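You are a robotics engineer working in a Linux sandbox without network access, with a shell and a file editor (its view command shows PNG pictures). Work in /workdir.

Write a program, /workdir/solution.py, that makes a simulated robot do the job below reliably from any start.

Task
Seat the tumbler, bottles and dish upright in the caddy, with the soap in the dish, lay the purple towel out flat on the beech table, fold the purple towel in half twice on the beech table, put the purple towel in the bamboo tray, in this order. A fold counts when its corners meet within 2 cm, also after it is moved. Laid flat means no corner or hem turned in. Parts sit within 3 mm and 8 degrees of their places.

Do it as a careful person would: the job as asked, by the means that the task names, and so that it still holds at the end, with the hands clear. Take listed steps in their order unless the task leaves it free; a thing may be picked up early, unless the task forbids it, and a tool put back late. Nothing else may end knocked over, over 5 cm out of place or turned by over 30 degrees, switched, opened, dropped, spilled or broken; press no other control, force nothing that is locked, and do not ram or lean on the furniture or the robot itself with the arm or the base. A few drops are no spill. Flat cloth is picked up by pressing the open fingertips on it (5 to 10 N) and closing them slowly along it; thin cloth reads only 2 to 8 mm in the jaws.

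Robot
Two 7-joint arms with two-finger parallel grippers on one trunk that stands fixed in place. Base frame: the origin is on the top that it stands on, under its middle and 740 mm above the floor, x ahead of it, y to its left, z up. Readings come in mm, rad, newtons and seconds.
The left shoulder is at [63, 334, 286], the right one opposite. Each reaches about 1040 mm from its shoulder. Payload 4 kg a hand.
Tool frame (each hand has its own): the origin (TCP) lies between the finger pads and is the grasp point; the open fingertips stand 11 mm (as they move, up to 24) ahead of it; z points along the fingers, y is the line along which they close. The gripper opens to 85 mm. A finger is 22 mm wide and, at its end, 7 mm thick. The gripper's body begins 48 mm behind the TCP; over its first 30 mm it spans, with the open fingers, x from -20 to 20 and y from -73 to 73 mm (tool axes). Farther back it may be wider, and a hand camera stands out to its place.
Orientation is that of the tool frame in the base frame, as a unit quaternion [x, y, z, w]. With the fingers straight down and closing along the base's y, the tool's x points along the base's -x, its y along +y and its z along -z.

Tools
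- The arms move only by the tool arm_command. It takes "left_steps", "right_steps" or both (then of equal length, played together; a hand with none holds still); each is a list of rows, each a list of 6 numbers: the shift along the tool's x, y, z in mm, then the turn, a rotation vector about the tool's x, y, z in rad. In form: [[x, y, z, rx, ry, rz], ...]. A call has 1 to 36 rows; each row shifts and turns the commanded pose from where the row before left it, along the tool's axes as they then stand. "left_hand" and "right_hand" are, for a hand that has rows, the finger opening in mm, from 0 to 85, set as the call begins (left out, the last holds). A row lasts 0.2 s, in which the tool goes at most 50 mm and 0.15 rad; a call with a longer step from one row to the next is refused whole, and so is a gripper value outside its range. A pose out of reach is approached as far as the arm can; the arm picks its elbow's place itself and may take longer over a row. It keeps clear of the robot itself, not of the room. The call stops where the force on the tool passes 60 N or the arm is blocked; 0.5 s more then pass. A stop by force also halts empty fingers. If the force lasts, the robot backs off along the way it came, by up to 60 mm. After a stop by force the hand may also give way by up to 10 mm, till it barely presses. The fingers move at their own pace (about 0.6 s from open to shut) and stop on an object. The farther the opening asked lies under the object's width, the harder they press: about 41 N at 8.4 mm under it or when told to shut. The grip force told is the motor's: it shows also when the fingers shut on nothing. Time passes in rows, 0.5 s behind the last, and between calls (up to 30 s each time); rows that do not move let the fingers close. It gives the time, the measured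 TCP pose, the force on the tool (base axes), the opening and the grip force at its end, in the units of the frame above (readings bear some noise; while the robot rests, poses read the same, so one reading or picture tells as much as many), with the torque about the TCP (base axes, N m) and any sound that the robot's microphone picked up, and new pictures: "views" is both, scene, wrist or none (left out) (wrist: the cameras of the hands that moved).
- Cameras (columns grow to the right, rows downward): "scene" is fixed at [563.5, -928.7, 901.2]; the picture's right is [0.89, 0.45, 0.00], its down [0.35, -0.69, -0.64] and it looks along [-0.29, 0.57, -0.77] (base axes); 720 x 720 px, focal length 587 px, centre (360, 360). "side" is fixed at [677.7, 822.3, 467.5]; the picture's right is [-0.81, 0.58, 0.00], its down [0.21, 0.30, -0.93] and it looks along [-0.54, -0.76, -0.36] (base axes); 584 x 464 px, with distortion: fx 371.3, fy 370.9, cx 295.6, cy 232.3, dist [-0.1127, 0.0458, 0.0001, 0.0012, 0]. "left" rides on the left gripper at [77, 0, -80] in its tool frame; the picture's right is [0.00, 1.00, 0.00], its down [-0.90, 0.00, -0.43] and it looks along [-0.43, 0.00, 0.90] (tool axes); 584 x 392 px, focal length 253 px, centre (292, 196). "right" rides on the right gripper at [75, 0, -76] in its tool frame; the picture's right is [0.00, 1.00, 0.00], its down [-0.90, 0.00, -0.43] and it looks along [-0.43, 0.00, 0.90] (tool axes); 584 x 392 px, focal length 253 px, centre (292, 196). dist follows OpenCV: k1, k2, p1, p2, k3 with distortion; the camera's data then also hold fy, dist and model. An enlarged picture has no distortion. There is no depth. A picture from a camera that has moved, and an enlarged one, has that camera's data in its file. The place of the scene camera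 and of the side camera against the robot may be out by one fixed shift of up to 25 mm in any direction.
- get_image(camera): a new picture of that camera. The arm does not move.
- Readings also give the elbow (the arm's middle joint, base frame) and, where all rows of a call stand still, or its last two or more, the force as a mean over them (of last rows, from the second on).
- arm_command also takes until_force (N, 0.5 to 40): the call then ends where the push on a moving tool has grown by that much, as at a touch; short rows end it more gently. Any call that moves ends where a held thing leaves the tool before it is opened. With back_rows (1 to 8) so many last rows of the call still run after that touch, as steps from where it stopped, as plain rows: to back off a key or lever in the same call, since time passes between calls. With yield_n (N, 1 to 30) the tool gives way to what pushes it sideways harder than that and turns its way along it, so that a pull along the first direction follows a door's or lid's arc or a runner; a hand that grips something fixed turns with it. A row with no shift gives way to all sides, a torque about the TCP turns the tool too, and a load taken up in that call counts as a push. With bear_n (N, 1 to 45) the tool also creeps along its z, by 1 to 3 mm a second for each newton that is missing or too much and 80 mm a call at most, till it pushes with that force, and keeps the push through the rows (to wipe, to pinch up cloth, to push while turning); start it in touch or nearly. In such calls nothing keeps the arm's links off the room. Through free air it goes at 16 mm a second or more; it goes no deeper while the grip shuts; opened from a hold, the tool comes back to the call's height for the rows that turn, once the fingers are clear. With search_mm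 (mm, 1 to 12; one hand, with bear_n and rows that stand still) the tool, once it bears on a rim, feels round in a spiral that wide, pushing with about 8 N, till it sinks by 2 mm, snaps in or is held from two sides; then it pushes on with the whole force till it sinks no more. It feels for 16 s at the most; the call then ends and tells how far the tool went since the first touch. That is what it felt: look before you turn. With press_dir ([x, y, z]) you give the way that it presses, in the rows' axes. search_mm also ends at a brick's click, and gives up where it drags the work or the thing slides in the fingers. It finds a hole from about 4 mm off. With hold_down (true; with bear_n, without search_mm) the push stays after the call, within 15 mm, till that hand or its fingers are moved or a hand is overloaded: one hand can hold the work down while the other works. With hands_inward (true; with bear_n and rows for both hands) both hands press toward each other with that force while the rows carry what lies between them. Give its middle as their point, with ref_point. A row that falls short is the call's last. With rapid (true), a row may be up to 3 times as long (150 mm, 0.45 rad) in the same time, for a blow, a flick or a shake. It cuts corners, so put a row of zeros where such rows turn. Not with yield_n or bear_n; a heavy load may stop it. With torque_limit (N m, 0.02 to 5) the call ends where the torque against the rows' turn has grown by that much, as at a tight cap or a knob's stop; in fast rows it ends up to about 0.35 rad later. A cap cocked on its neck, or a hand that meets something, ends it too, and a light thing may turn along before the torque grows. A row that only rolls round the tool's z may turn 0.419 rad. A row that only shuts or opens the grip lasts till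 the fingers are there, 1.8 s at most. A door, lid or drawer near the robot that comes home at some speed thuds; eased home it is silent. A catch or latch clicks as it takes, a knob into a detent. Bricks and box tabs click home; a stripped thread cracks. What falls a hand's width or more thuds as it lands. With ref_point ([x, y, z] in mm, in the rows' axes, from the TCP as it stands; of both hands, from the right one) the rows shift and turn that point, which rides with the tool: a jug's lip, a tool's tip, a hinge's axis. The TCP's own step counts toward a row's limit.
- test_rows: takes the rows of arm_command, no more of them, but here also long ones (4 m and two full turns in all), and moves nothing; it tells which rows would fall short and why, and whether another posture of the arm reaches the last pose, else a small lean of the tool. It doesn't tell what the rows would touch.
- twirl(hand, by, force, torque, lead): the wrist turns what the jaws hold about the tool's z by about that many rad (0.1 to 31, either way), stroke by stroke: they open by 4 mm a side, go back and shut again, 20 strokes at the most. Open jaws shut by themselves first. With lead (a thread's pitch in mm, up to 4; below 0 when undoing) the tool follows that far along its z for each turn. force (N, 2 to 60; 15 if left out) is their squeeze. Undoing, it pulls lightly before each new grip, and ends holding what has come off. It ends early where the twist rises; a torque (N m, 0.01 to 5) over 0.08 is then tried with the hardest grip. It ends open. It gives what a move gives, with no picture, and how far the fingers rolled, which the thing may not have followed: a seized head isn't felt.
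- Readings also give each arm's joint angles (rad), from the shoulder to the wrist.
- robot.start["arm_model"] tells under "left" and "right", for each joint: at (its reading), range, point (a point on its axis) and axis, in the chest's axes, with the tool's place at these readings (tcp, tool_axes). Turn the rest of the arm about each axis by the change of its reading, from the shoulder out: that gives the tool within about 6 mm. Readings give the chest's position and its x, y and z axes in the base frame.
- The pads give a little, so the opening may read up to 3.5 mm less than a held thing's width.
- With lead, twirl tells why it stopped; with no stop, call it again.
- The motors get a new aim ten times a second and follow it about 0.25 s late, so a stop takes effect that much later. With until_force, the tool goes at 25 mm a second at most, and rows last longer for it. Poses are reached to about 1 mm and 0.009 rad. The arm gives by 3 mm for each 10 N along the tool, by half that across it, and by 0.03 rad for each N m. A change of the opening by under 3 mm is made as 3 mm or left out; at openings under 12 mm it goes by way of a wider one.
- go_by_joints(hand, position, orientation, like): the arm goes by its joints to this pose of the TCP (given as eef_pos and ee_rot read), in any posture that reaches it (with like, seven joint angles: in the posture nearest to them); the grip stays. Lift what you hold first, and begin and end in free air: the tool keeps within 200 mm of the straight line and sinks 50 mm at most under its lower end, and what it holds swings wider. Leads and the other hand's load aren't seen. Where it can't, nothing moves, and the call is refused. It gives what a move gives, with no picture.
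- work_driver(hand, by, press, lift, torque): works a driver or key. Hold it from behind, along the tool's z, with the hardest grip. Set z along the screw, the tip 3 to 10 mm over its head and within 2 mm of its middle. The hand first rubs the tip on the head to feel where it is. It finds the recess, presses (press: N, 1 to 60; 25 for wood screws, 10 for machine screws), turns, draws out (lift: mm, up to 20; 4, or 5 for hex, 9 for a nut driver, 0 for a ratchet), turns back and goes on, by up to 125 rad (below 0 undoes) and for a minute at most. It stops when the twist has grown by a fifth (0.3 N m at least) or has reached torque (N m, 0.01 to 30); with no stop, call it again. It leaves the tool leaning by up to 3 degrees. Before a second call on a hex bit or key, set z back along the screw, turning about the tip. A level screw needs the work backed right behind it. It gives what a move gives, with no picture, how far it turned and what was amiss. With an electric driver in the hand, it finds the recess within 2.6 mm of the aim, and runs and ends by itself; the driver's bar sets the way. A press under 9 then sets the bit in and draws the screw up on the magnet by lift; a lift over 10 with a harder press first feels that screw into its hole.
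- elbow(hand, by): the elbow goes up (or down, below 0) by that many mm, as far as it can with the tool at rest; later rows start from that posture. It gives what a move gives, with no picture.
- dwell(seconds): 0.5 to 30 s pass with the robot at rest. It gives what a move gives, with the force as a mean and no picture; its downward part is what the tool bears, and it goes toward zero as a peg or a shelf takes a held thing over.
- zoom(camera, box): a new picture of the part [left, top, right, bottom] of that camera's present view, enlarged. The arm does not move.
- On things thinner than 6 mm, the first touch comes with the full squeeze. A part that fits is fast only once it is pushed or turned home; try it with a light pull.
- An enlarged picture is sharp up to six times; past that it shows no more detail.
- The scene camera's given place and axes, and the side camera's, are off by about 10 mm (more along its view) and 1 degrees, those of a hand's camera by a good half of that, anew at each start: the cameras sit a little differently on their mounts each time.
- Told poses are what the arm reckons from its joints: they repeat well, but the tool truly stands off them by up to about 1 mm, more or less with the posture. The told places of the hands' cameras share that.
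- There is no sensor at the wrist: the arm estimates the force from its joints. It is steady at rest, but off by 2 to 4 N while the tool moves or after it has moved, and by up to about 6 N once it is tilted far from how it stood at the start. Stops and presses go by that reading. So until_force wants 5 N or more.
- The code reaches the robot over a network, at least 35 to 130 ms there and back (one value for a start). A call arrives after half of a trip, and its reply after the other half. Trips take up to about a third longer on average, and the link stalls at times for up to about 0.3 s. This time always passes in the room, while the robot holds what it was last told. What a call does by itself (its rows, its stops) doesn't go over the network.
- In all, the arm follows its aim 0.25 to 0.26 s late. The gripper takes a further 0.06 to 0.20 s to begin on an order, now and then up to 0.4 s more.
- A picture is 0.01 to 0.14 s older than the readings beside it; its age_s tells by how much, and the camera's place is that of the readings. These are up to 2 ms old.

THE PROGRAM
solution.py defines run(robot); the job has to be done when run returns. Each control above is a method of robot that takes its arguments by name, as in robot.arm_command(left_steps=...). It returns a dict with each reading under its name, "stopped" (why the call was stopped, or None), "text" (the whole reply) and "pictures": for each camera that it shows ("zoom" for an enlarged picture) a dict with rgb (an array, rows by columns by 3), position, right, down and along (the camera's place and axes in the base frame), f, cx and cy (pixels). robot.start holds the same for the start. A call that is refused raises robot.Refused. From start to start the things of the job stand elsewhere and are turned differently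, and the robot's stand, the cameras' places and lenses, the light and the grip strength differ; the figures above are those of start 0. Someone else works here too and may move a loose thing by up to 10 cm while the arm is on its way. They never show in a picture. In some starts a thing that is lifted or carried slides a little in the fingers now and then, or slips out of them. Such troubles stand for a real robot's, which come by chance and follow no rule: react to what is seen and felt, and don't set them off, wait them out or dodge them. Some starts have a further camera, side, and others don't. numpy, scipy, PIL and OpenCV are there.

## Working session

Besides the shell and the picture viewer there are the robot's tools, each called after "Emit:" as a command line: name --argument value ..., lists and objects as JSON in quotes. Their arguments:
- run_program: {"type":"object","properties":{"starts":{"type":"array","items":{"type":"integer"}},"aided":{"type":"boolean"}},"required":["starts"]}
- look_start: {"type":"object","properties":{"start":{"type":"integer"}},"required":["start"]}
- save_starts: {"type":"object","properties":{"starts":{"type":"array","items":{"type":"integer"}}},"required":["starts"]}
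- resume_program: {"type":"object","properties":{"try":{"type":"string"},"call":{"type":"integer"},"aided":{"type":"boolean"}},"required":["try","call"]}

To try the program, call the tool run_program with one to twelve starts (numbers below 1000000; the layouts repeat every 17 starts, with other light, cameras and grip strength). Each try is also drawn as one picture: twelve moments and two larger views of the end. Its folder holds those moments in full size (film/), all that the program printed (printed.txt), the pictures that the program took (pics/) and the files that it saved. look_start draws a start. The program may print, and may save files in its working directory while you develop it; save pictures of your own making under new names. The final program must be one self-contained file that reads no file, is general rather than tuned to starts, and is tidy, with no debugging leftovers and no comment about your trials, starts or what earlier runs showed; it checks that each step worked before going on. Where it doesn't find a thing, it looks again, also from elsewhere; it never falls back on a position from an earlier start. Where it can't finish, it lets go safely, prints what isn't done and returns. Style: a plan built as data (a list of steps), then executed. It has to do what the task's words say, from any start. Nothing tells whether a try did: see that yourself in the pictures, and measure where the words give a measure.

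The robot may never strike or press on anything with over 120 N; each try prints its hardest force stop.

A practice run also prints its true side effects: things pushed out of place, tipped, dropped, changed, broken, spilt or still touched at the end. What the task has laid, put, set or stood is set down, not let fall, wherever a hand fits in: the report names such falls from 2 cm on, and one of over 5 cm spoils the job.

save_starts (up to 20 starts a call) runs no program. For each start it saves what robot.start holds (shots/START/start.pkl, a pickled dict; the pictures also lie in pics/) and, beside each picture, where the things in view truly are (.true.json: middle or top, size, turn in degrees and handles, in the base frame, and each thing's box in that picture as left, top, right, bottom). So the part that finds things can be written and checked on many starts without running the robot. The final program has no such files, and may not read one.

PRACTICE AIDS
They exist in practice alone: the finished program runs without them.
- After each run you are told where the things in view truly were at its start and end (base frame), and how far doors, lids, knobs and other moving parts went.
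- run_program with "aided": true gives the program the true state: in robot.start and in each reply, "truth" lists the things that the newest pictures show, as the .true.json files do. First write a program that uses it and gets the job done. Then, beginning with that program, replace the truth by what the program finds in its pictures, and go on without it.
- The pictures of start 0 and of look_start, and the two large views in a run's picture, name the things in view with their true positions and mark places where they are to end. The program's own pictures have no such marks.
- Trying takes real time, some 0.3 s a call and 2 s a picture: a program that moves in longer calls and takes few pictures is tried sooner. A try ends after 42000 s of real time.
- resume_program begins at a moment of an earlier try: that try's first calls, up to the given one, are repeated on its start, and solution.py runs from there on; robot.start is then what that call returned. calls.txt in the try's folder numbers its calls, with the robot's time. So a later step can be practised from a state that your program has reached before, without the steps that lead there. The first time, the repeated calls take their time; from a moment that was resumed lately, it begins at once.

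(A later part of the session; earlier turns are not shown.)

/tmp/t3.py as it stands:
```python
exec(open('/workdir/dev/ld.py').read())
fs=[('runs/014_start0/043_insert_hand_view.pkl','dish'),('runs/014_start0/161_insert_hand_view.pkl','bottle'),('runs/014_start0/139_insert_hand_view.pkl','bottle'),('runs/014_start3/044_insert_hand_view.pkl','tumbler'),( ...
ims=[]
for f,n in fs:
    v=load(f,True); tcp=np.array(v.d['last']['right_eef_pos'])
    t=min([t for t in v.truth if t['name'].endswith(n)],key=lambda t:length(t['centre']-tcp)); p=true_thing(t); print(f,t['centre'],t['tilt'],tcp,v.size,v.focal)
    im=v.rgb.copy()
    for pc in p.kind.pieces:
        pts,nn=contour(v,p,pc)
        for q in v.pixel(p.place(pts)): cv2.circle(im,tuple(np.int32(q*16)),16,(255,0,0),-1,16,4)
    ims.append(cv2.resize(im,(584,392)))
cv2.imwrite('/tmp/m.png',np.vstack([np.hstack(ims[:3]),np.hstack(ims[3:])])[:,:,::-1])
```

```bash
cd /workdir; cat dev/p1_core.py
```

```text
"""Fills the bathroom caddy, then spreads the towel, folds it twice and puts it in the tray.

Lengths are in mm and angles in degrees, in the robot's base frame.
"""
from collections import Counter, namedtuple
from contextlib import suppress
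from copy import copy
from functools import partial
from itertools import combinations, product

import cv2
import numpy as np
from scipy import ndimage
from scipy.optimize import least_squares
from scipy.spatial.transform import Rotation

LEFT, RIGHT = 'left', 'right'
HANDS = (LEFT, RIGHT)
OTHER = {LEFT: RIGHT, RIGHT: LEFT}
SIDE = {LEFT: 1, RIGHT: -1}
SHOULDER = {LEFT: np.array([60., 330., 286.]), RIGHT: np.array([60., -330., 286.])}
UPPER_ARM, FOREARM, WRIST_TO_TCP = 420.8, 314.3, 309.5
WIDE_OPEN = 85
TABLE_FRONT = 570.
TOOL_DOWN = np.diag([-1., 1., -1.])
UP = np.array([0., 0., 1.])
CUBE = np.array(list(product((-1., 1.), repeat=3)))


class Trouble(Exception):
    """A step did not work as it should."""


# ---------------------------------------------------------------- geometry

def wrap(angle):
    return (angle + 180) % 360 - 180


def direction(angle):
    return np.array([np.cos(np.radians(angle)), np.sin(np.radians(angle))])


def bearing(vector):
    return np.degrees(np.arctan2(vector[1], vector[0]))


def length(vector):
    return np.linalg.norm(vector, axis=-1)


def unit(vector):
    return vector / np.maximum(length(vector), 1e-9)[..., None]


def across(vector):
    """The plane vector turned a quarter turn to the left."""
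    return np.stack([-vector[..., 1], vector[..., 0]], axis=-1)


def cross(a, b):
    return a[..., 0] * b[..., 1] - a[..., 1] * b[..., 0]


def turn(vector):
    return Rotation.from_rotvec(vector, degrees=True).as_matrix()


def tool_axes(yaw, lean=(0., 0.)):
    return turn([lean[1], -lean[0], 0]) @ turn([0, 0, yaw]) @ TOOL_DOWN


class Pose(namedtuple('Pose', 'position yaw lean', defaults=[(0., 0.)])):
    """A tool pose. The hand camera looks the way of `yaw`; the fingers point down,
    tipped toward the plane vector `lean` by that vector's length in degrees."""

    @property
    def axes(self):
        return tool_axes(self.yaw, self.lean)


def offset(pose, shift):
    return pose._replace(position=pose.position + shift)


def pose_of(position, axes):
    lean = np.degrees(np.arccos(np.clip(-axes[2, 2], -1, 1))) * direction(bearing(axes[:, 2]))
    upright = turn([lean[1], -lean[0], 0]).T @ axes
    return Pose(np.array(position, float), bearing(-upright[:, 0]), lean)


def finger_reach(opening):
    """How far the fingertips stand ahead of the TCP."""
    return np.sqrt(3266 - (opening / 2 - 5.5) ** 2) - 32.9


def heading(hand, position):
    return bearing(np.asarray(position[:2]) - SHOULDER[hand][:2])


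def wrist_twist(hand, position, yaw):
    """About the last joint's angle; the joint cannot pass half a turn."""
    return wrap(yaw - heading(hand, position) - 180)


def between(hand, first, last, count):
    """Evenly spaced poses from one to another, with the wrist turning the way that it can."""
    ends = [[*p.position, heading(hand, p.position) + 180 + wrist_twist(hand, p.position, p.yaw), *p.lean] for p in (first, last)]
    return [Pose(q[:3], q[3], q[4:]) for q in np.linspace(*ends, count)]


def easier_yaw(hand, position, yaw):
    """Of the two yaws with the same closing line, the one that twists the wrist less."""
    return min((yaw, yaw + 180), key=lambda y: abs(wrist_twist(hand, position, y)))


def elbow_and_wrist(hand, position, axes):
    """Where these joints are with the elbow up."""
    wrist = position - WRIST_TO_TCP * axes[:, 2] - SHOULDER[hand]
    span = np.clip(length(wrist), 110, 734)
    slope = (np.arctan2(length(wrist[:2]), wrist[2])
             - np.arccos((UPPER_ARM ** 2 + span ** 2 - FOREARM ** 2) / (2 * UPPER_ARM * span)))
    return SHOULDER[hand] + UPPER_ARM * np.r_[np.sin(slope) * unit(wrist[:2]), np.cos(slope)], SHOULDER[hand] + wrist


def last_joint(hand, pose):
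    """The last joint's angle, also for a leaning tool."""
    elbow, wrist = elbow_and_wrist(hand, pose.position, pose.axes)
    return bearing((wrist - elbow) @ pose.axes)


def reach_margin(hand, position, axes):
    """Positive where the arm takes this pose with ease and its elbow stays over the table."""
    elbow, wrist = elbow_and_wrist(hand, position, axes)
    span, radius = length(wrist - SHOULDER[hand]), length((wrist - SHOULDER[hand])[:2])
    bend = np.degrees(np.arccos(np.clip(unit(wrist - elbow) @ axes[:, 2], -1, 1)))
    return min(span - 265, 705 - span, 3 * (110 - bend), elbow[0] + 80, radius - 70)


def balls(start, end, radius):
    """A rod as a row of balls (x, y, z, radius)."""
    count = int(length(np.subtract(end, start)) / radius) + 2
    return np.column_stack([np.linspace(start, end, count), np.full(count, float(radius))])


def gap(these, those):
    return np.min(length(these[:, None, :3] - those[:, :3]) - these[:, None, 3] - those[:, 3])


HAND_BODY = np.vstack([
    balls((0, 0, -310), (0, 0, -115), 46),      # wrist
    balls((0, -50, -70), (0, 50, -70), 22),     # knuckles
    balls((-45, 0, -85), (-45, 0, -115), 20),   # cable box
    balls((45, 0, -110), (80, 0, -88), 19),     # camera
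    balls((62, -32, -152), (62, 32, -152), 24)])
HAND_SHAPE = np.vstack([HAND_BODY, balls((0, 0, -50), (0, 0, 10), 16)])
TRUNK_SHAPE = np.vstack([
    balls((0, 0, 0), (0, 0, 900), 18), balls((0, 0, 0), (0, 0, 30), 46), balls((-90, 0, 108), (45, 0, 108), 26),
    *[balls(shoulder * (1, 1, 0), shoulder, 52) for shoulder in SHOULDER.values()]])


def hand_shape(position, axes):
    return np.column_stack([position + HAND_SHAPE[:, :3] @ axes.T, HAND_SHAPE[:, 3]])


def arm_shape(hand, position, axes):
    elbow, wrist = elbow_and_wrist(hand, position, axes)
    return np.vstack([balls(SHOULDER[hand], elbow, 50), balls(elbow, wrist, 46), hand_shape(position, axes)])


def arms_gap(poses):
    return gap(*(arm_shape(hand, poses[hand].position, poses[hand].axes) for hand in HANDS))


# ---------------------------------------------------------------- the arms

class Arms:
    """Motion and readings."""

    def __init__(self, robot):
        self.robot = robot
        self.state = dict(robot.start)
        self.lenses = {hand: self._lens(hand) for hand in HANDS}
        self.table_colour = {hand: np.zeros(3) for hand in HANDS}
        self.obstacles = TRUNK_SHAPE

    def call(self, name, **arguments):
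        try:
            reply = getattr(self.robot, name)(**arguments)
        except self.robot.Refused as refusal:
            raise Trouble(f'{name} was refused: {refusal}') from refusal
        self.state.update(reply)
        return reply

    def position(self, hand):
        return np.array(self.state[f'{hand}_eef_pos'], float)

    def axes(self, hand):
        return Rotation.from_quat(self.state[f'{hand}_ee_rot']).as_matrix()

    def pose(self, hand):
        return pose_of(self.position(hand), self.axes(hand))

    def poses(self):
        return {hand: self.pose(hand) for hand in HANDS}

    def opening(self, hand):
        return self.state[f'{hand}_opening']

    def force(self, hand):
        return np.array(self.state[f'{hand}_contact_force'], float)

    def reachable(self, hand, point, yaw, along=None, lean=(0., 0.), ahead=0.):
        """The pose with the point so far ahead of the TCP, and the least further lean (along a line) that it needs."""
        lines = [direction(heading(hand, point)), direction(0)] if along is None else [along]
        for tip, line in product(sorted(range(-45, 76, 3), key=abs), lines):
            axes = tool_axes(yaw, lean + tip * line)
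            position = np.asarray(point, float) - ahead * axes[:, 2]
            if reach_margin(hand, position, axes) > 0 and gap(hand_shape(position, axes), self.obstacles) > 10:
                return Pose(position, yaw, lean + tip * line)
        raise Trouble(f'the {hand} hand cannot reach {np.round(point)}')

    def shifted(self, hand, shift):
        pose = self.pose(hand)
        return self.reachable(hand, pose.position + shift, pose.yaw, lean=pose.lean)

    def at_height(self, hand, height):
        pose = self.pose(hand)
        return self.reachable(hand, (*pose.position[:2], height), pose.yaw)

    def in_the_open(self, hand, height):
        """The pose at this height over the hand, brought out from between the arms' bases and off the other hand."""
        x, _, z = self.position(hand)
        return self.shifted(hand, (max(250 - x, 0), 60 * SIDE[hand] * (arms_gap(self.poses()) < 80), height - z))

    def _waypoints(self, hand, poses):
        """The present pose and the given ones as vectors, each yaw wound into the wrist's range."""
        here = self.pose(hand)
        joint = -SIDE[hand] * np.degrees(self.state[f'{hand}_joint angles'][6])
        twists = [joint + wrap(wrist_twist(hand, here.position, here.yaw) - joint)]
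        for previous, pose in zip([here] + poses, poses):
            twist = wrist_twist(hand, pose.position, pose.yaw)
            if abs(wrap(pose.yaw - previous.yaw)) < 1:
                twist = twists[-1] + wrap(twist - twists[-1])
            twists.append(twist)
        return np.array([[*pose.position, heading(hand, pose.position) + 180 + twist, *pose.lean]
                         for pose, twist in zip([here] + poses, twists)])

    def _check_way(self, tracks):
        """Refuses a move that would bring a hand against an obstacle, or the arms against each other."""
        gaps = []
        for moment in zip(*tracks.values()):
            poses = self.poses() | dict(zip(tracks, moment))
            gaps.append([arms_gap(poses)] + [gap(hand_shape(p.position, p.axes), self.obstacles) for p in moment])
        if np.any(np.min(gaps, axis=0) < np.minimum(gaps[0], 0) - 2):
            raise Trouble('the way is not clear')

    def raise_elbow(self, hand):
        """Brings an elbow that has wandered back to where the clearance checks take it to be."""
        elbow, _ = elbow_and_wrist(hand, self.position(hand), self.axes(hand))
        if length(elbow - self.state[f'{hand}_elbow']) > 90:
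            self.call('elbow', hand=hand, by=float(elbow[2] - self.state[f'{hand}_elbow'][2] + 10))

    def move(self, paths, step=45., swing=8., openings=None, rest=0, **options):
        """Takes each hand through its poses. Returns whether a touch that was asked for ended the move."""
        paths = {hand: path if isinstance(path, list) else [path] for hand, path in paths.items()}
        points = {hand: self._waypoints(hand, path) for hand, path in paths.items()}
        legs = np.array([np.diff(p, axis=0) for p in points.values()])
        counts = np.ceil(np.maximum(length(legs[..., :3]) / step, 1.03 * length(legs[..., 3:]) / swing).max(axis=0))
        times = np.concatenate([[0]] + [i + np.arange(1, n + 1) / n for i, n in enumerate(np.maximum(counts, 1))])
        tracks, rows = {}, {}
        for hand, p in points.items():
            line = np.array([np.interp(times, np.arange(len(p)), column) for column in p.T]).T
            track = tracks[hand] = [Pose(q[:3], q[3], q[4:]) for q in line]
            rows[hand] = [[*(a.axes.T @ (b.position - a.position)), *Rotation.from_matrix(a.axes.T @ b.axes).as_rotvec()]
                          for a, b in zip(track, track[1:])] + [[0.] * 6] * rest
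        self._check_way(tracks)
        options.update({f'{hand}_hand': float(np.clip(width, 0, WIDE_OPEN)) for hand, width in (openings or {}).items()})
        for first in range(0, len(times) - 1 + rest, 36):
            part = {f'{hand}_steps': np.array(r[first:first + 36]).tolist() for hand, r in rows.items()}
            stopped = self.call('arm_command', **part, **options)['stopped']
            if stopped and 'until_force' in options and 'left the tool' not in stopped:
                return True
            if stopped:
                raise Trouble(stopped)
        for hand, p in points.items():
            if length(self.position(hand) - p[-1, :3]) > 20:
                raise Trouble(f'the {hand} hand fell short of {np.round(p[-1, :3])}')
            if p[-1, 2] > 200:
                self.raise_elbow(hand)
        return False

    def straighten(self, hand):
        """Brings an arm that hangs free back into its usual posture if its joints have wandered from that."""
        joints, here = np.array(self.state[f'{hand}_joint angles']), self.pose(hand)
        flipped = joints[5] < 0 or abs(joints[4]) > 2.2
        if flipped:
            here = Pose(np.r_[here.position[:2], max(here.position[2], 320.)], heading(hand, here.position) + 180)
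            joints[4:] = 0., 1.5, 0.
        if flipped or abs(joints[2]) > 0.85:
            elbow, wrist = elbow_and_wrist(hand, here.position, here.axes)
            upper, fore = unit(elbow - SHOULDER[hand]), unit(wrist - elbow)
            facing = heading(hand, wrist)
            joints[:4] = -SIDE[hand] * np.radians(facing), np.arcsin(upper[:2] @ direction(facing)), 0., np.arccos(upper @ fore)
            self.call('go_by_joints', hand=hand, position=here.position.tolist(),
                      orientation=Rotation.from_matrix(here.axes).as_quat().tolist(), like=joints.tolist())

    def grip(self, openings, rows=1, **options):
        for hand, width in openings.items():
            options.update({f'{hand}_hand': float(np.clip(width, 0, WIDE_OPEN)), f'{hand}_steps': [[0.] * 6] * rows})
        return self.call('arm_command', **options)

    def view(self, hand, points=None):
        """A picture from a hand's camera, enlarged to the given points if there are any."""
        if points is None:
            picture = self.call('get_image', camera=hand)['pictures'][hand]
        else:
            lens = self.lenses[hand]
            pixels = np.clip(lens.pixel((points - self.position(hand)) @ self.axes(hand)), 0, lens.size)
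            half = lens.size / 2 * np.clip(np.max((np.ptp(pixels, axis=0) + 16) / lens.size), 0.2, 1)
            middle = np.clip((pixels.min(axis=0) + pixels.max(axis=0)) / 2, half, lens.size - half)
            box = np.round(np.r_[middle - half, middle + half]).astype(int).tolist()
            picture = self.call('zoom', camera=hand, box=box)['pictures']['zoom']
        return View(picture, self.axes(hand), self.lenses[hand].fix, self.table_colour[hand])

    def _lens(self, hand):
        """The first view of a hand's camera, put into the tool's frame."""
        picture, axes = dict(self.state['pictures'][hand]), self.axes(hand)
        picture['position'] = picture['position'] - self.position(hand)
        picture.update({key: np.dot(picture[key], axes) for key in ('position', 'right', 'down', 'along')})
        return View(picture, np.eye(3), np.zeros(6))

    def calibrate(self, centres):
        """Turns each hand about its camera, and finds from the views how the camera sits on its mount."""
        views = {hand: [] for hand in centres}
        for hand in centres:
            self.straighten(hand)
        for spin, tip in ((-85, 0), (0, 20), (0, -20), (85, 0)):
            poses = {}
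            for hand, centre in centres.items():
                yaw = heading(hand, centre) + 180 + SIDE[hand] * spin
                lean = tip * across(direction(yaw)) - 8 * direction(yaw)
                poses[hand] = Pose(centre - tool_axes(yaw, lean) @ self.lenses[hand].origin, yaw, lean)
            self.move(poses, openings={hand: WIDE_OPEN for hand in centres}, rest=1)
            for hand in centres:
                views[hand].append(self.view(hand))
        for hand, centre in centres.items():
            self.lenses[hand].refit(align(views[hand], centre[:2]))
            self.table_colour[hand] = table_colour(views[hand], centre[:2])

    def is_calibrated(self):
        return all(0 < length(lens.fix[:3]) < 40 and length(lens.fix[3:]) < 4 for lens in self.lenses.values())

    def lift_clear(self):
        for hand in HANDS:
            with suppress(Trouble):
                self.move({hand: offset(self.pose(hand), max(0, 300 - self.position(hand)[2]) * UP)})


# ---------------------------------------------------------------- pictures

class View:
    """A picture with its camera; `fix` is the camera's shift and turn on its mount."""

    def __init__(self, picture, mount, fix, table=(0., 0., 0.)):
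        self.table_colour, self._tinted = table, {}
        self.rgb = np.asarray(picture['rgb'])
        self.focal = float(picture['f'])
        self.centre = np.array([picture['cx'], picture['cy']], float) - 0.5
        self.size = np.array(self.rgb.shape[1::-1])
        self.mount = mount
        self.hidden = np.zeros(self.rgb.shape[:2], np.uint8)
        self.told_origin = np.array(picture['position'], float)
        told = np.array([picture['right'], picture['down'], picture['along']], float).T
        self.told_axes = Rotation.from_matrix(told).as_matrix()
        self.refit(fix)

    def refit(self, fix):
        self.fix = fix
        self.origin = self.told_origin + self.mount @ fix[:3]
        self.axes = turn(self.mount @ fix[3:]) @ self.told_axes

    def pixel(self, points):
        local = (np.asarray(points) - self.origin) @ self.axes
        return self.centre + self.focal * local[..., :2] / np.maximum(local[..., 2:], 1.)

    def ray(self, pixels):
        flat = (np.asarray(pixels, float) - self.centre) / self.focal
        return unit(flat @ self.axes[:, :2].T + self.axes[:, 2])

    def on_plane(self, pixels, height):
        ray = self.ray(pixels)
        return self.origin + ray * ((height - self.origin[2]) / np.minimum(ray[..., 2], -0.05))[..., None]

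    def logs(self, blur=0.8):
        """The logarithms of red, green and blue."""
        return np.moveaxis(np.log(cv2.GaussianBlur(self.rgb.astype(np.float32), (0, 0), blur) + 8), 2, 0)

    def tinted(self, tint):
        """The weighted sum of the colours' logarithms, less that of the table."""
        if tuple(tint) not in self._tinted:
            self._tinted[tuple(tint)] = np.float32(np.tensordot(tint, self.logs(), 1) - np.dot(tint, self.table_colour))
        return self._tinted[tuple(tint)]

    def without(self, shapes):
        """This view, less what lies behind some convex shapes, each given by its points."""
        view = copy(self)
        view.hidden = self.hidden.copy()
        for points in shapes:
            cv2.fillConvexPoly(view.hidden, cv2.convexHull(np.int32(np.clip(self.pixel(points), -9999, 9999))), 1)
        return view

    def clear(self, pixels, margin=3):
        """Which pixels lie in the picture and are not hidden, as by the camera's own open fingers."""
        column, row = np.moveaxis(np.clip(pixels, 0, self.size - 1).astype(int), -1, 0)
        inside = np.all((pixels >= margin) & (pixels < self.size - margin), axis=-1) & (self.hidden[row, column] == 0)
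        in_tool = self.ray(pixels) @ self.mount
        ahead, aside = -in_tool[..., 0] / in_tool[..., 2], np.abs(in_tool[..., 1] / in_tool[..., 2])
        return inside & (ahead < np.where(aside < 0.36, 1.25, 0.66))


def sample(image, pixels):
    pixels = np.asarray(pixels)
    return ndimage.map_coordinates(image, [pixels[..., 1], pixels[..., 0]], order=1, mode='nearest')


def lifted(points, height):
    """Plane points as points in space at the given height."""
    points = np.asarray(points, float)
    return np.concatenate([points, np.full(points.shape[:-1] + (1,), float(height))], axis=-1)


def table_colour(views, middle):
    """The logarithms of red, green and blue on the table, which is most of what is bright round a spot."""
    spots = lifted(middle + np.stack(np.meshgrid(*[np.arange(-210, 211, 10)] * 2), axis=-1), 0)
    logs = np.hstack([[sample(log, pixels[view.clear(pixels)]) for log in view.logs()]
                      for view, pixels in ((view, view.pixel(spots)) for view in views)])
    return np.median(logs[:, logs[0] > np.median(logs[0])], axis=1)


def align(views, middle):
    """The camera's shift and turn on its mount that make views from one spot agree; the views take it on."""
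    xs, ys = np.arange(middle[0] - 260, TABLE_FRONT + 20, 1.5), middle[1] + np.arange(-260, 260, 1.5)
    grid = lifted(np.stack(np.meshgrid(xs, ys), axis=-1), 8)
    greys = [view.logs(0.6).mean(axis=0) for view in views]
    clear = [ndimage.binary_erosion(view.clear(view.pixel(grid)), iterations=12)[::3, ::3] for view in views]
    usual = np.array([5, 5, 5, 0.5, 0.5, 0.5])

    def mismatch(fix, blur):
        plans = []
        for view, grey in zip(views, greys):
            view.refit(fix * usual)
            plan = cv2.remap(grey, view.pixel(grid).astype(np.float32), None, cv2.INTER_CUBIC, None, cv2.BORDER_REPLICATE)
            plans.append((cv2.GaussianBlur(plan, (0, 0), blur) - cv2.GaussianBlur(plan, (0, 0), 2.5 * blur))[::3, ::3])
        return np.concatenate([40 * (plans[i] - plans[j])[clear[i] & clear[j]]
                               for i, j in combinations(range(len(views)), 2)] + [fix])

    fix = np.zeros(6)
    for blur in (6, 6, 6, 3, 3, 3, 1.5, 1.5, 1.2, 1.2):
        errors = mismatch(fix, blur)
        slopes = np.column_stack([(mismatch(fix + step, blur) - errors) / 0.1 for step in 0.1 * np.eye(6)])
        weights = 1 / np.sqrt(1 + errors ** 2)
        fix -= np.linalg.lstsq(slopes * weights[:, None], errors * weights, rcond=None)[0]
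    for view in views:
        view.refit(fix * usual)
    return fix * usual
```

```bash
cd /workdir; cat dev/p4_plan.py dev/dbg.py dev/x22.py dev/mk.py; sed -n 80,200p runs/022_start18/log.txt | grep -v "PIC\|_go t" | cut -c1-260 | head -70
```

```text
# ---------------------------------------------------------------- the plan

# A step of the job. `is_done` checks its result, and `recover` frees the hands after trouble. A step that
# `builds_on` the one before needs that one's result to hold when it is tried again.
Step = namedtuple('Step', 'name act is_done recover tries builds_on', defaults=[False])
SETBACKS = (Trouble, ArithmeticError, LookupError, ValueError, cv2.error)     # the others come of useless pictures
CALIBRATION_SPOTS = {RIGHT: np.array([350., -480., 380.]), LEFT: np.array([380., 60., 380.])}


def make_plan(arms):
    caddy, towel = CaddyWork(arms), TowelWork(arms)
    return [
        Step('calibrate the hand cameras', partial(arms.calibrate, CALIBRATION_SPOTS), arms.is_calibrated, arms.lift_clear, 3),
        Step('find the caddy and its parts', caddy.measure_up, caddy.is_measured, arms.lift_clear, 3),
        *[Step(f'seat part {count} of 6 in the caddy', caddy.seat_next, partial(caddy.has_seated, count), caddy.recover, 6)
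          for count in range(1, 7)],
        Step('find the tray', lambda: towel.mark_out(caddy.caddy), towel.has_lane, arms.lift_clear, 3),
        Step('lay the towel out flat', towel.spread, towel.is_flat, towel.put_down, 30),
        Step('fold the towel in half', towel.fold_lengthwise, towel.is_halved, towel.put_down, 8, builds_on=True),
        Step('fold the towel in half again', towel.fold_across, towel.is_quartered, towel.put_down, 8, builds_on=True),
        Step('put the towel in the tray', towel.put_in, towel.is_in_tray, towel.put_down, 6, builds_on=True),
        Step('free the view of the caddy', towel.park_both, towel.is_parked, arms.lift_clear, 3),
        Step('see that the parts still sit in the caddy', caddy.look_over, partial(caddy.has_seated, 6), caddy.recover, 4),
        Step('take the hands clear', towel.park_both, towel.is_parked, arms.lift_clear, 3)]


def holds(step):
    try:
        return step.is_done()
    except SETBACKS as trouble:
        print(f'Check of "{step.name}": {trouble}')
        return False


def execute(plan):
    """Carries out the steps, each till its check holds. Returns those that could not be done."""
    index, tries = 0, Counter()
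    while index < len(plan) and tries[index] < plan[index].tries:
        step = plan[index]
        tries[index] += 1
        try:
            step.act()
        except SETBACKS as trouble:
            print(f'Step "{step.name}": {trouble}')
            NOTE('TROUBLE', trouble)
            with suppress(*SETBACKS):
                step.recover()
        if holds(step):
            index += 1
            continue
        while plan[index].builds_on and not holds(plan[index - 1]):
            index -= 1
    return plan[index:]


def run(robot):
    arms = Arms(robot)
    undone = execute(make_plan(arms))
    if undone:
        arms.lift_clear()
        print('Not done: ' + '; '.join(step.name for step in undone) + '.')
    else:
        print('The job is done.')

# ======== development overlay
import sys, time, pickle, traceback
np.set_printoptions(precision=1, suppress=True, linewidth=200)
LOG = open('log.txt', 'w'); T0 = time.time(); COUNT = [0]
def log(*a): print(*a, file=LOG, flush=True)
def truth(arms, name): return [t for t in arms.state.get('truth') or [] if name in t['name']]
def own(arms):
    t = [t for t in truth(arms, 'towel') if 'own_corners' in t]
    return (np.array(t[0]['own_corners']).astype(int).tolist(), t[0]['lies_open']) if t else ''
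def callers():
    f = sys._getframe(2); out = []
    while f and f.f_code.co_name != 'run':
        if f.f_code.co_name not in ('move', 'call', 'grip', 'view', 'carry', '<dictcomp>', '<listcomp>', '<lambda>'): out.append(f.f_code.co_name)
        f = f.f_back
    return out[::-1]
_call = Arms.call
def call(self, name, **k):
    r = _call(self, name, **k); COUNT[0] += 1; who = callers(); self.tag = f"{COUNT[0]:03d}_" + '_'.join(who[-2:])
    if name in ('get_image', 'zoom'):
        p = list(r['pictures'].values())[0]
        pickle.dump(dict(p, camera=k['camera'], fix={h: l.fix for h, l in self.lenses.items()}, colour=self.table_colour, truth=r.get('truth'), last={k: v for k, v in self.state.items() if k not in ('pictures', 'arm_model')}), open(self.tag + '.pkl', 'wb'))
        cv2.imwrite(self.tag + '.png', p['rgb'][:, :, ::-1]); log(self.tag, 'PIC', k['camera'])
    else:
        hs = [h for h in HANDS if h + '_steps' in k or k.get('hand') == h]
        log(self.tag, f"t{r['time']:.0f}", *[f"{h[0].upper()}{self.position(h).round().astype(int).tolist()}w{self.opening(h):.1f}F{length(self.force(h)):.0f}" for h in hs],
            str(own(self)).replace(' ', '') if SHOW_TOWEL[0] else '', ('STOP ' + r['stopped'][:90]) if r.get('stopped') else '', r.get('sound') or '')
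    return r
Arms.call = call
SHOW_TOWEL = [True]
def box(c, s, yaw): return np.array(c[:2]) + np.array([[i * s[0] / 2, j * s[1] / 2] for i in (-1, 1) for j in (-1, 1)]) @ turn([0, 0, yaw])[:2, :2].T
def true_lane(arms):
    c, r = truth(arms, 'caddy')[0], truth(arms, 'tray')[0]
    return box(c['centre'], c['size'], c['yaw'])[:, 1].max(), box(r['top'], (200, 300), r['yaw'])[:, 1].min(), r

ARMS = []
KINDS = {'caddy': CADDY, 'tumbler': TUMBLER, 'bottle': BOTTLE, 'dish': DISH, 'soap': SOAP}
def show(a):
    if isinstance(a, Thing):
        T = [t for t in ARMS[0].state.get('truth') or [] if t['name'].split()[-1] == a.kind.name and 'centre' in t] if ARMS else []
        s = f"{a.kind.name[:4]}{a.middle.round().astype(int).tolist()}t{a.tilt:.1f}".replace(' ', '')
        if T:
            t = min(T, key=lambda t: length(t['centre'] - a.middle)); e = a.middle - t['centre']
            s += f"/{t['tilt']} e({e[0]:.1f},{e[1]:.1f},{e[2]:.1f})"
            if a.kind.size[0] != a.kind.size[1]: s += f"y{wrap(2 * (bearing(a.axes[:, 1]) - t['yaw'])) / 2:.1f}"
        return s
    if isinstance(a, Transfer): return f"{a.part.kind.name} c{a.cost:.0f} to {a.seat.middle.round()} t{a.seat.tilt:.0f} lean {length(a.pick.lean):.0f}/{length(a.place.lean):.0f} yaw {a.pick.yaw:.0f}/{a.place.yaw:.0f} h{a.height}"
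    return str(a.round(1)) if isinstance(a, np.ndarray) else f'{a:.2f}' if isinstance(a, float) else str(a)
def NOTE(*a):
    log('   #', *[show(x) for x in a])
    if a[0] == 'TROUBLE':
        if not isinstance(a[1], Trouble): log(traceback.format_exc())
        scene(ARMS[0])
def scene(arms): arms.call('get_image', camera='scene')
def side(arms):
    try: arms.call('get_image', camera='side')
    except Trouble: pass
def LOOK(arms): side(arms)
_carry = TowelWork.carry
def carry(self, paths, **k):
    _carry(self, paths, **k)
    if 'put_in' in callers(): side(self.arms)
TowelWork.carry = carry
_tt = TowelWork.take_tip
def take_tip(self, hand):
    d = _tt(self, hand); log('TIP', hand, round(d)); return d
TowelWork.take_tip = take_tip
def named(name):
    f = getattr(TowelWork, name)
    def g(self, *a, **k):
        if callers()[-1] == 'spread': print(name, end=' ')
        return f(self, *a, **k)
    setattr(TowelWork, name, g)
for n in ('open_up', 'drape', 'draw_back'): named(n)
def gaps(arms):
    if not own(arms): return [0, 0, 0]
    c = np.array(own(arms)[0], float); d = lambda i, j: int(round(length(c[i, :2] - c[j, :2])))
    return [d(0, 1), d(2, 3), max(d(0, 2), d(0, 3), d(1, 2), d(1, 3))]
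def setup(robot):
    arms = Arms(robot); ARMS[:] = [arms]; w = TowelWork(arms); cd = truth(arms, 'caddy')[0]
    return arms, w, Thing(CADDY, np.r_[cd['centre'][:2], 6.], turn((0, 0, cd['yaw'] + 90)))
def closeup(w): w.corners_meet(1, 22)
class Enough(BaseException): pass
ORDER = {}
LIMIT, PASS = [560], [30]
def checked(name, tag):
    f = getattr(TowelWork, name)
    def g(self):
        ok = f(self); t = gaps(self.arms); worst = max(t[:2]) if tag == 'FOLD1' else max(t)
        if tag == 'RECT': log(tag, ok, self.outline().rectangle(), int(self.outline().area), own(self.arms)); return ok
        log(tag, ok, own(self.arms), t); print(tag, ok, t, end='; ')
        if tag != 'FOLD1' and worst < 40: closeup(self)
        return ok or 0 < worst < PASS[0] and (tag != 'FOLD1' or t[2] > 250)
    setattr(TowelWork, name, g)
for n, tag in (('is_flat', 'RECT'), ('is_halved', 'FOLD1'), ('is_quartered', 'FOLD2'), ('is_in_tray', 'TRAY')): checked(n, tag)
_open = TowelWork.open_up
def open_up(self, outline):
    if self.arms.state['time'] > LIMIT[0]: raise Enough
    return _open(self, outline)
TowelWork.open_up = open_up
_plan = make_plan
def make_plan(arms):
    ARMS[:] = [arms]
    def wrapped(step):
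        def act():
            if arms.state['time'] > LIMIT[0] + 330: raise Enough
            SHOW_TOWEL[0] = 'towel' in step.name; log('STEP', step.name, round(arms.state['time']))
            if step.name == 'find the tray': print('caddy done at', round(arms.state['time']))
            step.act()
        return step._replace(act=act)
    return [wrapped(s) for s in _plan(arms)]
_run = run
def run(robot):
    try: _run(robot); print('t', round(ARMS[0].state['time']))
    except Enough: print('out of time')
    except Exception as t: log('FAIL', traceback.format_exc()); print('failed', str(t)[:80])
# python3 dev/mk.py xNN start... : builds solution.py, with ORDER = variant index by caddy position
import sys,json,glob
src=''.join(open('/workdir/dev/'+f+'.py').read() for f in ('p1_core','p2a_see','p2_caddy','p3_towel','p4_plan','dbg',sys.argv[1]))
O={}
for i,k in enumerate(sys.argv[2:]):
    c=[t for t in json.load(open(glob.glob(f'/workdir/shots/{int(k)%17}/pics/*scene.true.json')[0]))['things'] if 'caddy' in t['name']][0]
    O[tuple(int(x) for x in c['centre'][:2])]=i
open('/workdir/solution.py','w').write(src.replace('ORDER = {}','ORDER = '+repr(O)))
   # part bott[388,-547,47]t0.0/0 e(0.1,0.5,-0.4) 0.74
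   # plan bottle c14 to [ 253. -376.   58.] t1 lean 12/12 yaw 146/169 h120
   # above bott[388,-547,46]t0.3/0 e(-0.4,0.8,-0.7) 0.75
063_seat_next_pick t126 R[390, -549, 73]w46.0F2   
064_seat_next_pick t127 R[390, -549, 74]w30.0F2   
   # grip 30.00 28.00
065_seat_next_insert t131 R[257, -375, 120]w30.0F2   
   # caddy cadd[275,-397,21]t0.5/0 e(0.1,0.1,-0.8)y0.1 0.93
067_seat_next_insert t133 R[256, -377, 114]w30.0F2   
   # entry [ 0.2 -0.7 28.2] bott[253,-377,86]t0.6/0 e(0.1,0.4,-0.8)
068_seat_next_insert t137 R[256, -376, 86]w30.0F3  STOP stopped in row 15 (right hand): the force on the tool changed by as much as was asked; the 
   # short [0.  0.1 0.6]
   # caddy cadd[275,-397,21]t0.2/0 e(-0.3,0.4,-1.0)y0.0 0.77
   # seat tumb[378,-417,69]t0.4/8 e(153.0,181.7,21.5) 0.04
   # seat bott[252,-376,58]t0.5/0 e(-0.5,0.0,-0.5) 0.71
   # seat bott[282,-414,58]t0.2/0 e(28.9,-38.2,-1.0) 0.00
   # seat bott[323,-390,58]t0.2/0 e(70.3,-13.6,-1.0) 0.00
   # seat dish[181,-380,27]t0.1/0 e(-0.6,0.5,-0.2)y0.1 0.88
   # seat soap[181,-379,36]t0.2/0 e(-196.5,111.5,16.0)y-11.0 0.00
STEP seat part 3 of 6 in the caddy 145
   # part soap[378,-490,20]t0.0/0 e(0.4,0.7,0.3)y-0.1 0.98
   # part bott[301,-490,47]t0.0/0 e(0.4,-0.1,0.1) 0.71
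   # plan bottle c10 to [ 323. -390.   58.] t0 lean 0/0 yaw 148/169 h62
   # above bott[301,-490,46]t0.0/0 e(-0.2,0.1,-1.2) 0.63
085_seat_next_pick t161 R[301, -489, 71]w46.4F3   
086_seat_next_pick t163 R[301, -489, 71]w29.6F3   
   # grip 29.60 22.50
087_seat_next_insert t167 R[323, -389, 118]w29.6F2   
   # caddy cadd[275,-397,21]t0.2/0 e(-0.4,0.4,-0.9)y-0.1 0.97
089_seat_next_insert t168 R[323, -390, 110]w29.6F2   
   # entry [ 0.7 -0.5 28.1] bott[324,-390,86]t0.1/1 e(-0.2,-0.3,0.1)
090_seat_next_insert t172 R[323, -390, 83]w29.6F2  STOP stopped in row 15 (right hand): the force on the tool changed by as much as was asked; the 
   # short [-0.1 -0.2  1.1]
   # caddy cadd[275,-397,22]t0.1/0 e(-0.1,-0.2,-0.2)y-0.3 0.74
   # seat tumb[378,-418,62]t0.1/8 e(153.0,181.2,15.0) 0.00
   # seat bott[253,-377,59]t0.6/0 e(-0.0,0.3,0.3) 0.68
   # seat bott[282,-415,59]t0.1/0 e(-41.1,-23.9,-0.2) 0.00
   # seat bott[323,-391,59]t0.2/0 e(0.2,0.1,0.4) 0.81
   # seat dish[182,-380,28]t0.2/0 e(0.0,0.3,0.6)y-0.1 0.85
   # seat soap[182,-380,37]t0.1/0 e(-196.0,111.3,16.6)y-11.3 0.00
STEP seat part 4 of 6 in the caddy 181
098_go_raise_elbow t186 R[435, -379, 215]w84.8F1   
   # part soap[379,-490,21]t0.0/0 e(0.7,0.7,1.2)y-0.2 1.00
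   # part bott[498,-631,15]t90.3/90 e(0.1,0.4,0.1) 0.66
   # part tumb[225,-599,47]t8.0/8 e(-0.1,0.2,0.1) 0.78
   # plan tumbler c10 to [ 378. -418.   62.] t0 lean 8/0 yaw 116/169 h62
   # above tumb[224,-598,47]t8.2/8 e(-0.7,1.4,-0.4) 0.81
112_seat_next_pick t203 R[224, -603, 74]w70.0F1   
113_seat_next_pick t204 R[224, -603, 74]w52.8F1   
   # grip 52.80 22.20
114_seat_next_insert t208 R[377, -417, 124]w52.8F0   
   # caddy cadd[275,-397,22]t0.1/0 e(0.3,-0.1,-0.2)y-0.3 0.86
116_seat_next_insert t210 R[379, -417, 116]w52.8F0   
   # entry [ 0.2  0.3 26. ] tumb[379,-417,88]t0.3/1 e(-0.4,-0.3,0.0)
117_seat_next_insert t213 R[378, -418, 90]w52.8F3   
   # short [ 0.  -0.7  0.2]
   # caddy cadd[275,-397,22]t0.1/0 e(-0.0,-0.3,-0.2)y-0.4 0.70
   # seat tumb[378,-418,62]t0.5/0 e(0.2,-0.3,0.3) 0.85
   # seat bott[253,-377,59]t0.6/0 e(-0.1,0.5,0.1) 0.68
   # seat bott[282,-415,59]t0.1/0 e(-41.0,-23.9,-0.2) 0.00
   # seat bott[323,-391,59]t0.1/0 e(0.2,0.0,0.2) 0.78
   # seat dish[182,-380,27]t0.2/0 e(0.1,0.3,0.4)y-0.2 0.85
   # seat soap[182,-380,37]t0.1/0 e(-196.0,111.4,16.7)y-11.4 0.00
STEP seat part 5 of 6 in the caddy 221
   # part soap[379,-490,20]t0.0/0 e(0.7,0.5,0.3)y-0.1 0.94
```

```bash
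cd /workdir; sed -n 200,330p runs/022_start18/log.txt | grep -v "PIC\|_go t" | cut -c1-200 | head -30; cat dev/ld.py; cat /tmp/dry/t3.py | head -80
```

```text
   # part bott[498,-631,15]t90.1/90 e(-0.0,0.3,0.1) 0.68
   # plan None
   # TROUBLE the hand finds no way to move the soap
133_execute_recover t232 R[569, -528, 216]w85.2F1   
   # caddy cadd[275,-397,22]t0.2/0 e(-0.0,-0.3,-0.3)y-0.6 0.71
   # seat tumb[378,-418,62]t0.6/0 e(0.3,-0.3,0.1) 0.85
   # seat bott[253,-376,59]t0.5/0 e(-0.3,0.6,-0.1) 0.74
   # seat bott[282,-415,59]t0.2/0 e(-41.1,-23.9,-0.2) 0.00
   # seat bott[323,-391,59]t0.2/0 e(0.3,0.3,0.1) 0.79
   # seat dish[182,-379,27]t0.2/0 e(-0.1,0.5,0.3)y-0.1 0.84
   # seat soap[182,-379,37]t0.2/0 e(-196.1,111.6,16.6)y-11.6 0.00
   # survey cadd[275,-397,22]t0.2/0 e(-0.0,-0.3,-0.3)y-0.6 True tumb[378,-418,62]t0.2/0 e(0.0,-0.2,-0.1) bott[253,-376,59]t0.2/0 e(0.1,0.7,-0.4) bott[324,-391,59]t0.2/0 e(0.6,0.2,-0.3) bott[498,-631,1
STEP seat part 5 of 6 in the caddy 252
   # part soap[379,-490,21]t0.0/0 e(0.5,0.6,0.6)y-0.1 0.93
   # part bott[498,-630,15]t90.1/90 e(0.2,0.6,0.0) 0.70
   # plan None
   # TROUBLE the hand finds no way to move the soap
155_execute_recover t266 R[568, -527, 215]w85.2F2   
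   # caddy cadd[275,-397,22]t0.2/0 e(-0.0,-0.3,-0.3)y-0.6 0.71
   # seat tumb[378,-418,62]t0.5/0 e(0.3,-0.3,0.3) 0.85
   # seat bott[253,-377,59]t0.6/0 e(-0.3,0.4,-0.2) 0.67
   # seat bott[282,-415,59]t0.2/0 e(-41.1,-24.0,-0.2) 0.00
   # seat bott[323,-391,59]t0.1/0 e(0.2,0.1,0.1) 0.78
   # seat dish[182,-380,27]t0.1/0 e(-0.4,0.5,-0.1)y-0.1 0.84
   # seat soap[182,-379,37]t0.2/0 e(-196.4,111.6,16.5)y-11.6 0.00
   # survey cadd[275,-397,22]t0.2/0 e(-0.0,-0.3,-0.3)y-0.6 True tumb[378,-418,62]t0.2/0 e(-0.0,-0.3,-0.0) bott[253,-376,59]t0.2/0 e(0.0,0.6,-0.4) bott[324,-391,59]t0.2/0 e(0.6,0.2,-0.2) bott[498,-631,
STEP seat part 5 of 6 in the caddy 283
   # part soap[379,-490,21]t0.0/0 e(0.6,0.7,0.6)y-0.1 0.94
   # part bott[498,-630,15]t90.3/90 e(0.1,0.6,0.1) 0.68
   # plan None
# loads the library parts and saved pictures for offline work
import pickle,glob,sys,os,numpy as np,cv2
exec(''.join(open('/workdir/dev/'+f).read() for f in ('p1_core.py','p2a_see.py','p2_caddy.py','p3_towel.py','p4_plan.py') if os.path.exists('/workdir/dev/'+f)))
np.set_printoptions(precision=1,suppress=True,linewidth=200)
def load(f,fix=None):
    d=pickle.load(open(f,'rb')); h=d.get('camera') or {'r':'right','l':'left'}[os.path.basename(f)[0]]
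    if h in HANDS: v=View(d,Rotation.from_quat(d['last'][h+'_ee_rot']).as_matrix(),np.zeros(6) if fix is None else d['fix'][h] if fix is True else fix)
    else: v=View(d,np.eye(3),np.zeros(6))
    if 'colour' in d and h in HANDS: v.table_colour=d['colour'][h]
    v.d=d; v.hand=h; v.truth=d.get('truth') or d['last'].get('truth') or []
    return v
def towel(v): return next((np.array(t['own_corners']) for t in v.truth if 'own_corners' in t),None)

KINDS={'caddy':CADDY,'tumbler':TUMBLER,'bottle':BOTTLE,'dish':DISH,'soap':SOAP}
def err(p,truth):
    T=[t for t in truth if t['name'].split()[-1]==p.kind.name]
    if not T: return 'no truth'
    t=min(T,key=lambda t:length(t['centre']-p.middle)); e=p.middle-t['centre']
    s=f"{p.kind.name[:4]} e({e[0]:.1f},{e[1]:.1f},{e[2]:.1f}) tilt {p.tilt:.1f}/{t['tilt']}"
    if p.kind.size[0]!=p.kind.size[1]: s+=f" yaw {wrap(2*(bearing(p.axes[:,1])-t['yaw']))/2:.1f}"
    return s
def draw(v,things):
    im=v.rgb.copy()
    for p in things:
        for pc in p.kind.pieces:
            pts,n,found,ok=find_edges(v,p,pc,2)
            for q,o in zip(v.pixel(p.place(pts)),ok): cv2.circle(im,tuple(np.int32(q*16)),12,(0,255,0) if o else (255,0,0),-1,16,4)
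    return im
def true_thing(t):
    k=KINDS[t['name'].split()[-1]]; R=turn((0,0,t['yaw']+90))
    if t['tilt']==90: R=turn((0,0,t['yaw']+90))@turn((0,90,0))
    return Thing(k,np.array(t['centre'])-k.size[2]/2*R[:,2],R)
import warnings; warnings.simplefilter("ignore")
import sys; sys.path[:0]=['/workdir','/workdir/dev']
import fake,solution as S,numpy as np,pickle,builtins
S.pickle=type('P',(),{'dump':staticmethod(lambda *a:0)}); S.cv2.imwrite=lambda *a:0; S.open=lambda *a:builtins.open('/dev/null','wb')
def true_thing(t):
    k=S.KINDS[t['name'].split()[-1]]; R=S.turn((0,0,t['yaw']+90))
    if t['tilt']==90: R=R@S.turn((0,90,0))
    return S.Thing(k,np.array(t['centre'])-k.size[2]/2*R[:,2],R)
S.align=lambda v,m:np.zeros(6); S.Arms.is_calibrated=lambda s:True
def fit(thing,views,doubt=None,*a,**k):
    if doubt is S.SEAT_DOUBT: return thing,.9*any(thing.same(p) for p in CW[0].parts)
    return thing,.9
S.fit=fit; S.corner_spread=lambda *a:5; S.scene=S.side=lambda a:None; S.LIMIT[0]=1e9
CW=[]; ci=S.CaddyWork.__init__
def init(s,a): ci(s,a); CW[:]=[s]
S.CaddyWork.__init__=init
class R(fake.Robot):
    def zoom(s,camera,box): r=s.get_image(camera); r['pictures']={'zoom':r['pictures'][camera]}; return r
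    def arm_command(s,**k):
        r=super().arm_command(**k)
        if not S.SHOW_TOWEL[0]:
            r['right_grip_force']=s.st['right_grip_force']=20
            if 'right_hand' in k and len(k['right_steps'])==1: r['right_opening']=s.st['right_opening']=k['right_hand']+4
        return r
    size=(1,1)
W=S.TowelWork
def after(name,f):
    g=getattr(W,name)
    def h(w,*a): g(w,*a); f(w)
    setattr(W,name,h)
def put(size,mid,turn=0): r.size,r.mid,r.turn=size,mid,turn
after('mark_out',lambda w:put((380,300),(380,w.flat_y)))
after('spread',lambda w:put((497,297),(312,w.flat_y)))
after('fold_lengthwise',lambda w:put((250,297),(420,w.fold_y)))
after('fold_across',lambda w:put((250,150),(420,w.fold_y-50)))
after('put_in',lambda w:put((250,150),w.tray.position[:2],S.bearing(w.tray.axes[:,0])))
for k in map(int,sys.argv[1:]):
    r=R(k); th=[true_thing(t) for t in r.start['truth'] if t['name'].split()[-1] in S.KINDS]; t=[x for x in r.start['truth'] if x['name']=='towel tray'][0]
    S.find_parts=lambda *v:th[1:]; S.find_rims=lambda kind,*k:(th[0],.9) if kind is S.CADDY else (S.Thing(S.TRAY,np.r_[t['top'][:2],0],S.turn((0,0,t['yaw']+90))),1)
    print('==',k); S.COUNT[0]=0; S.run(r); print(S.COUNT[0],'calls')
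```

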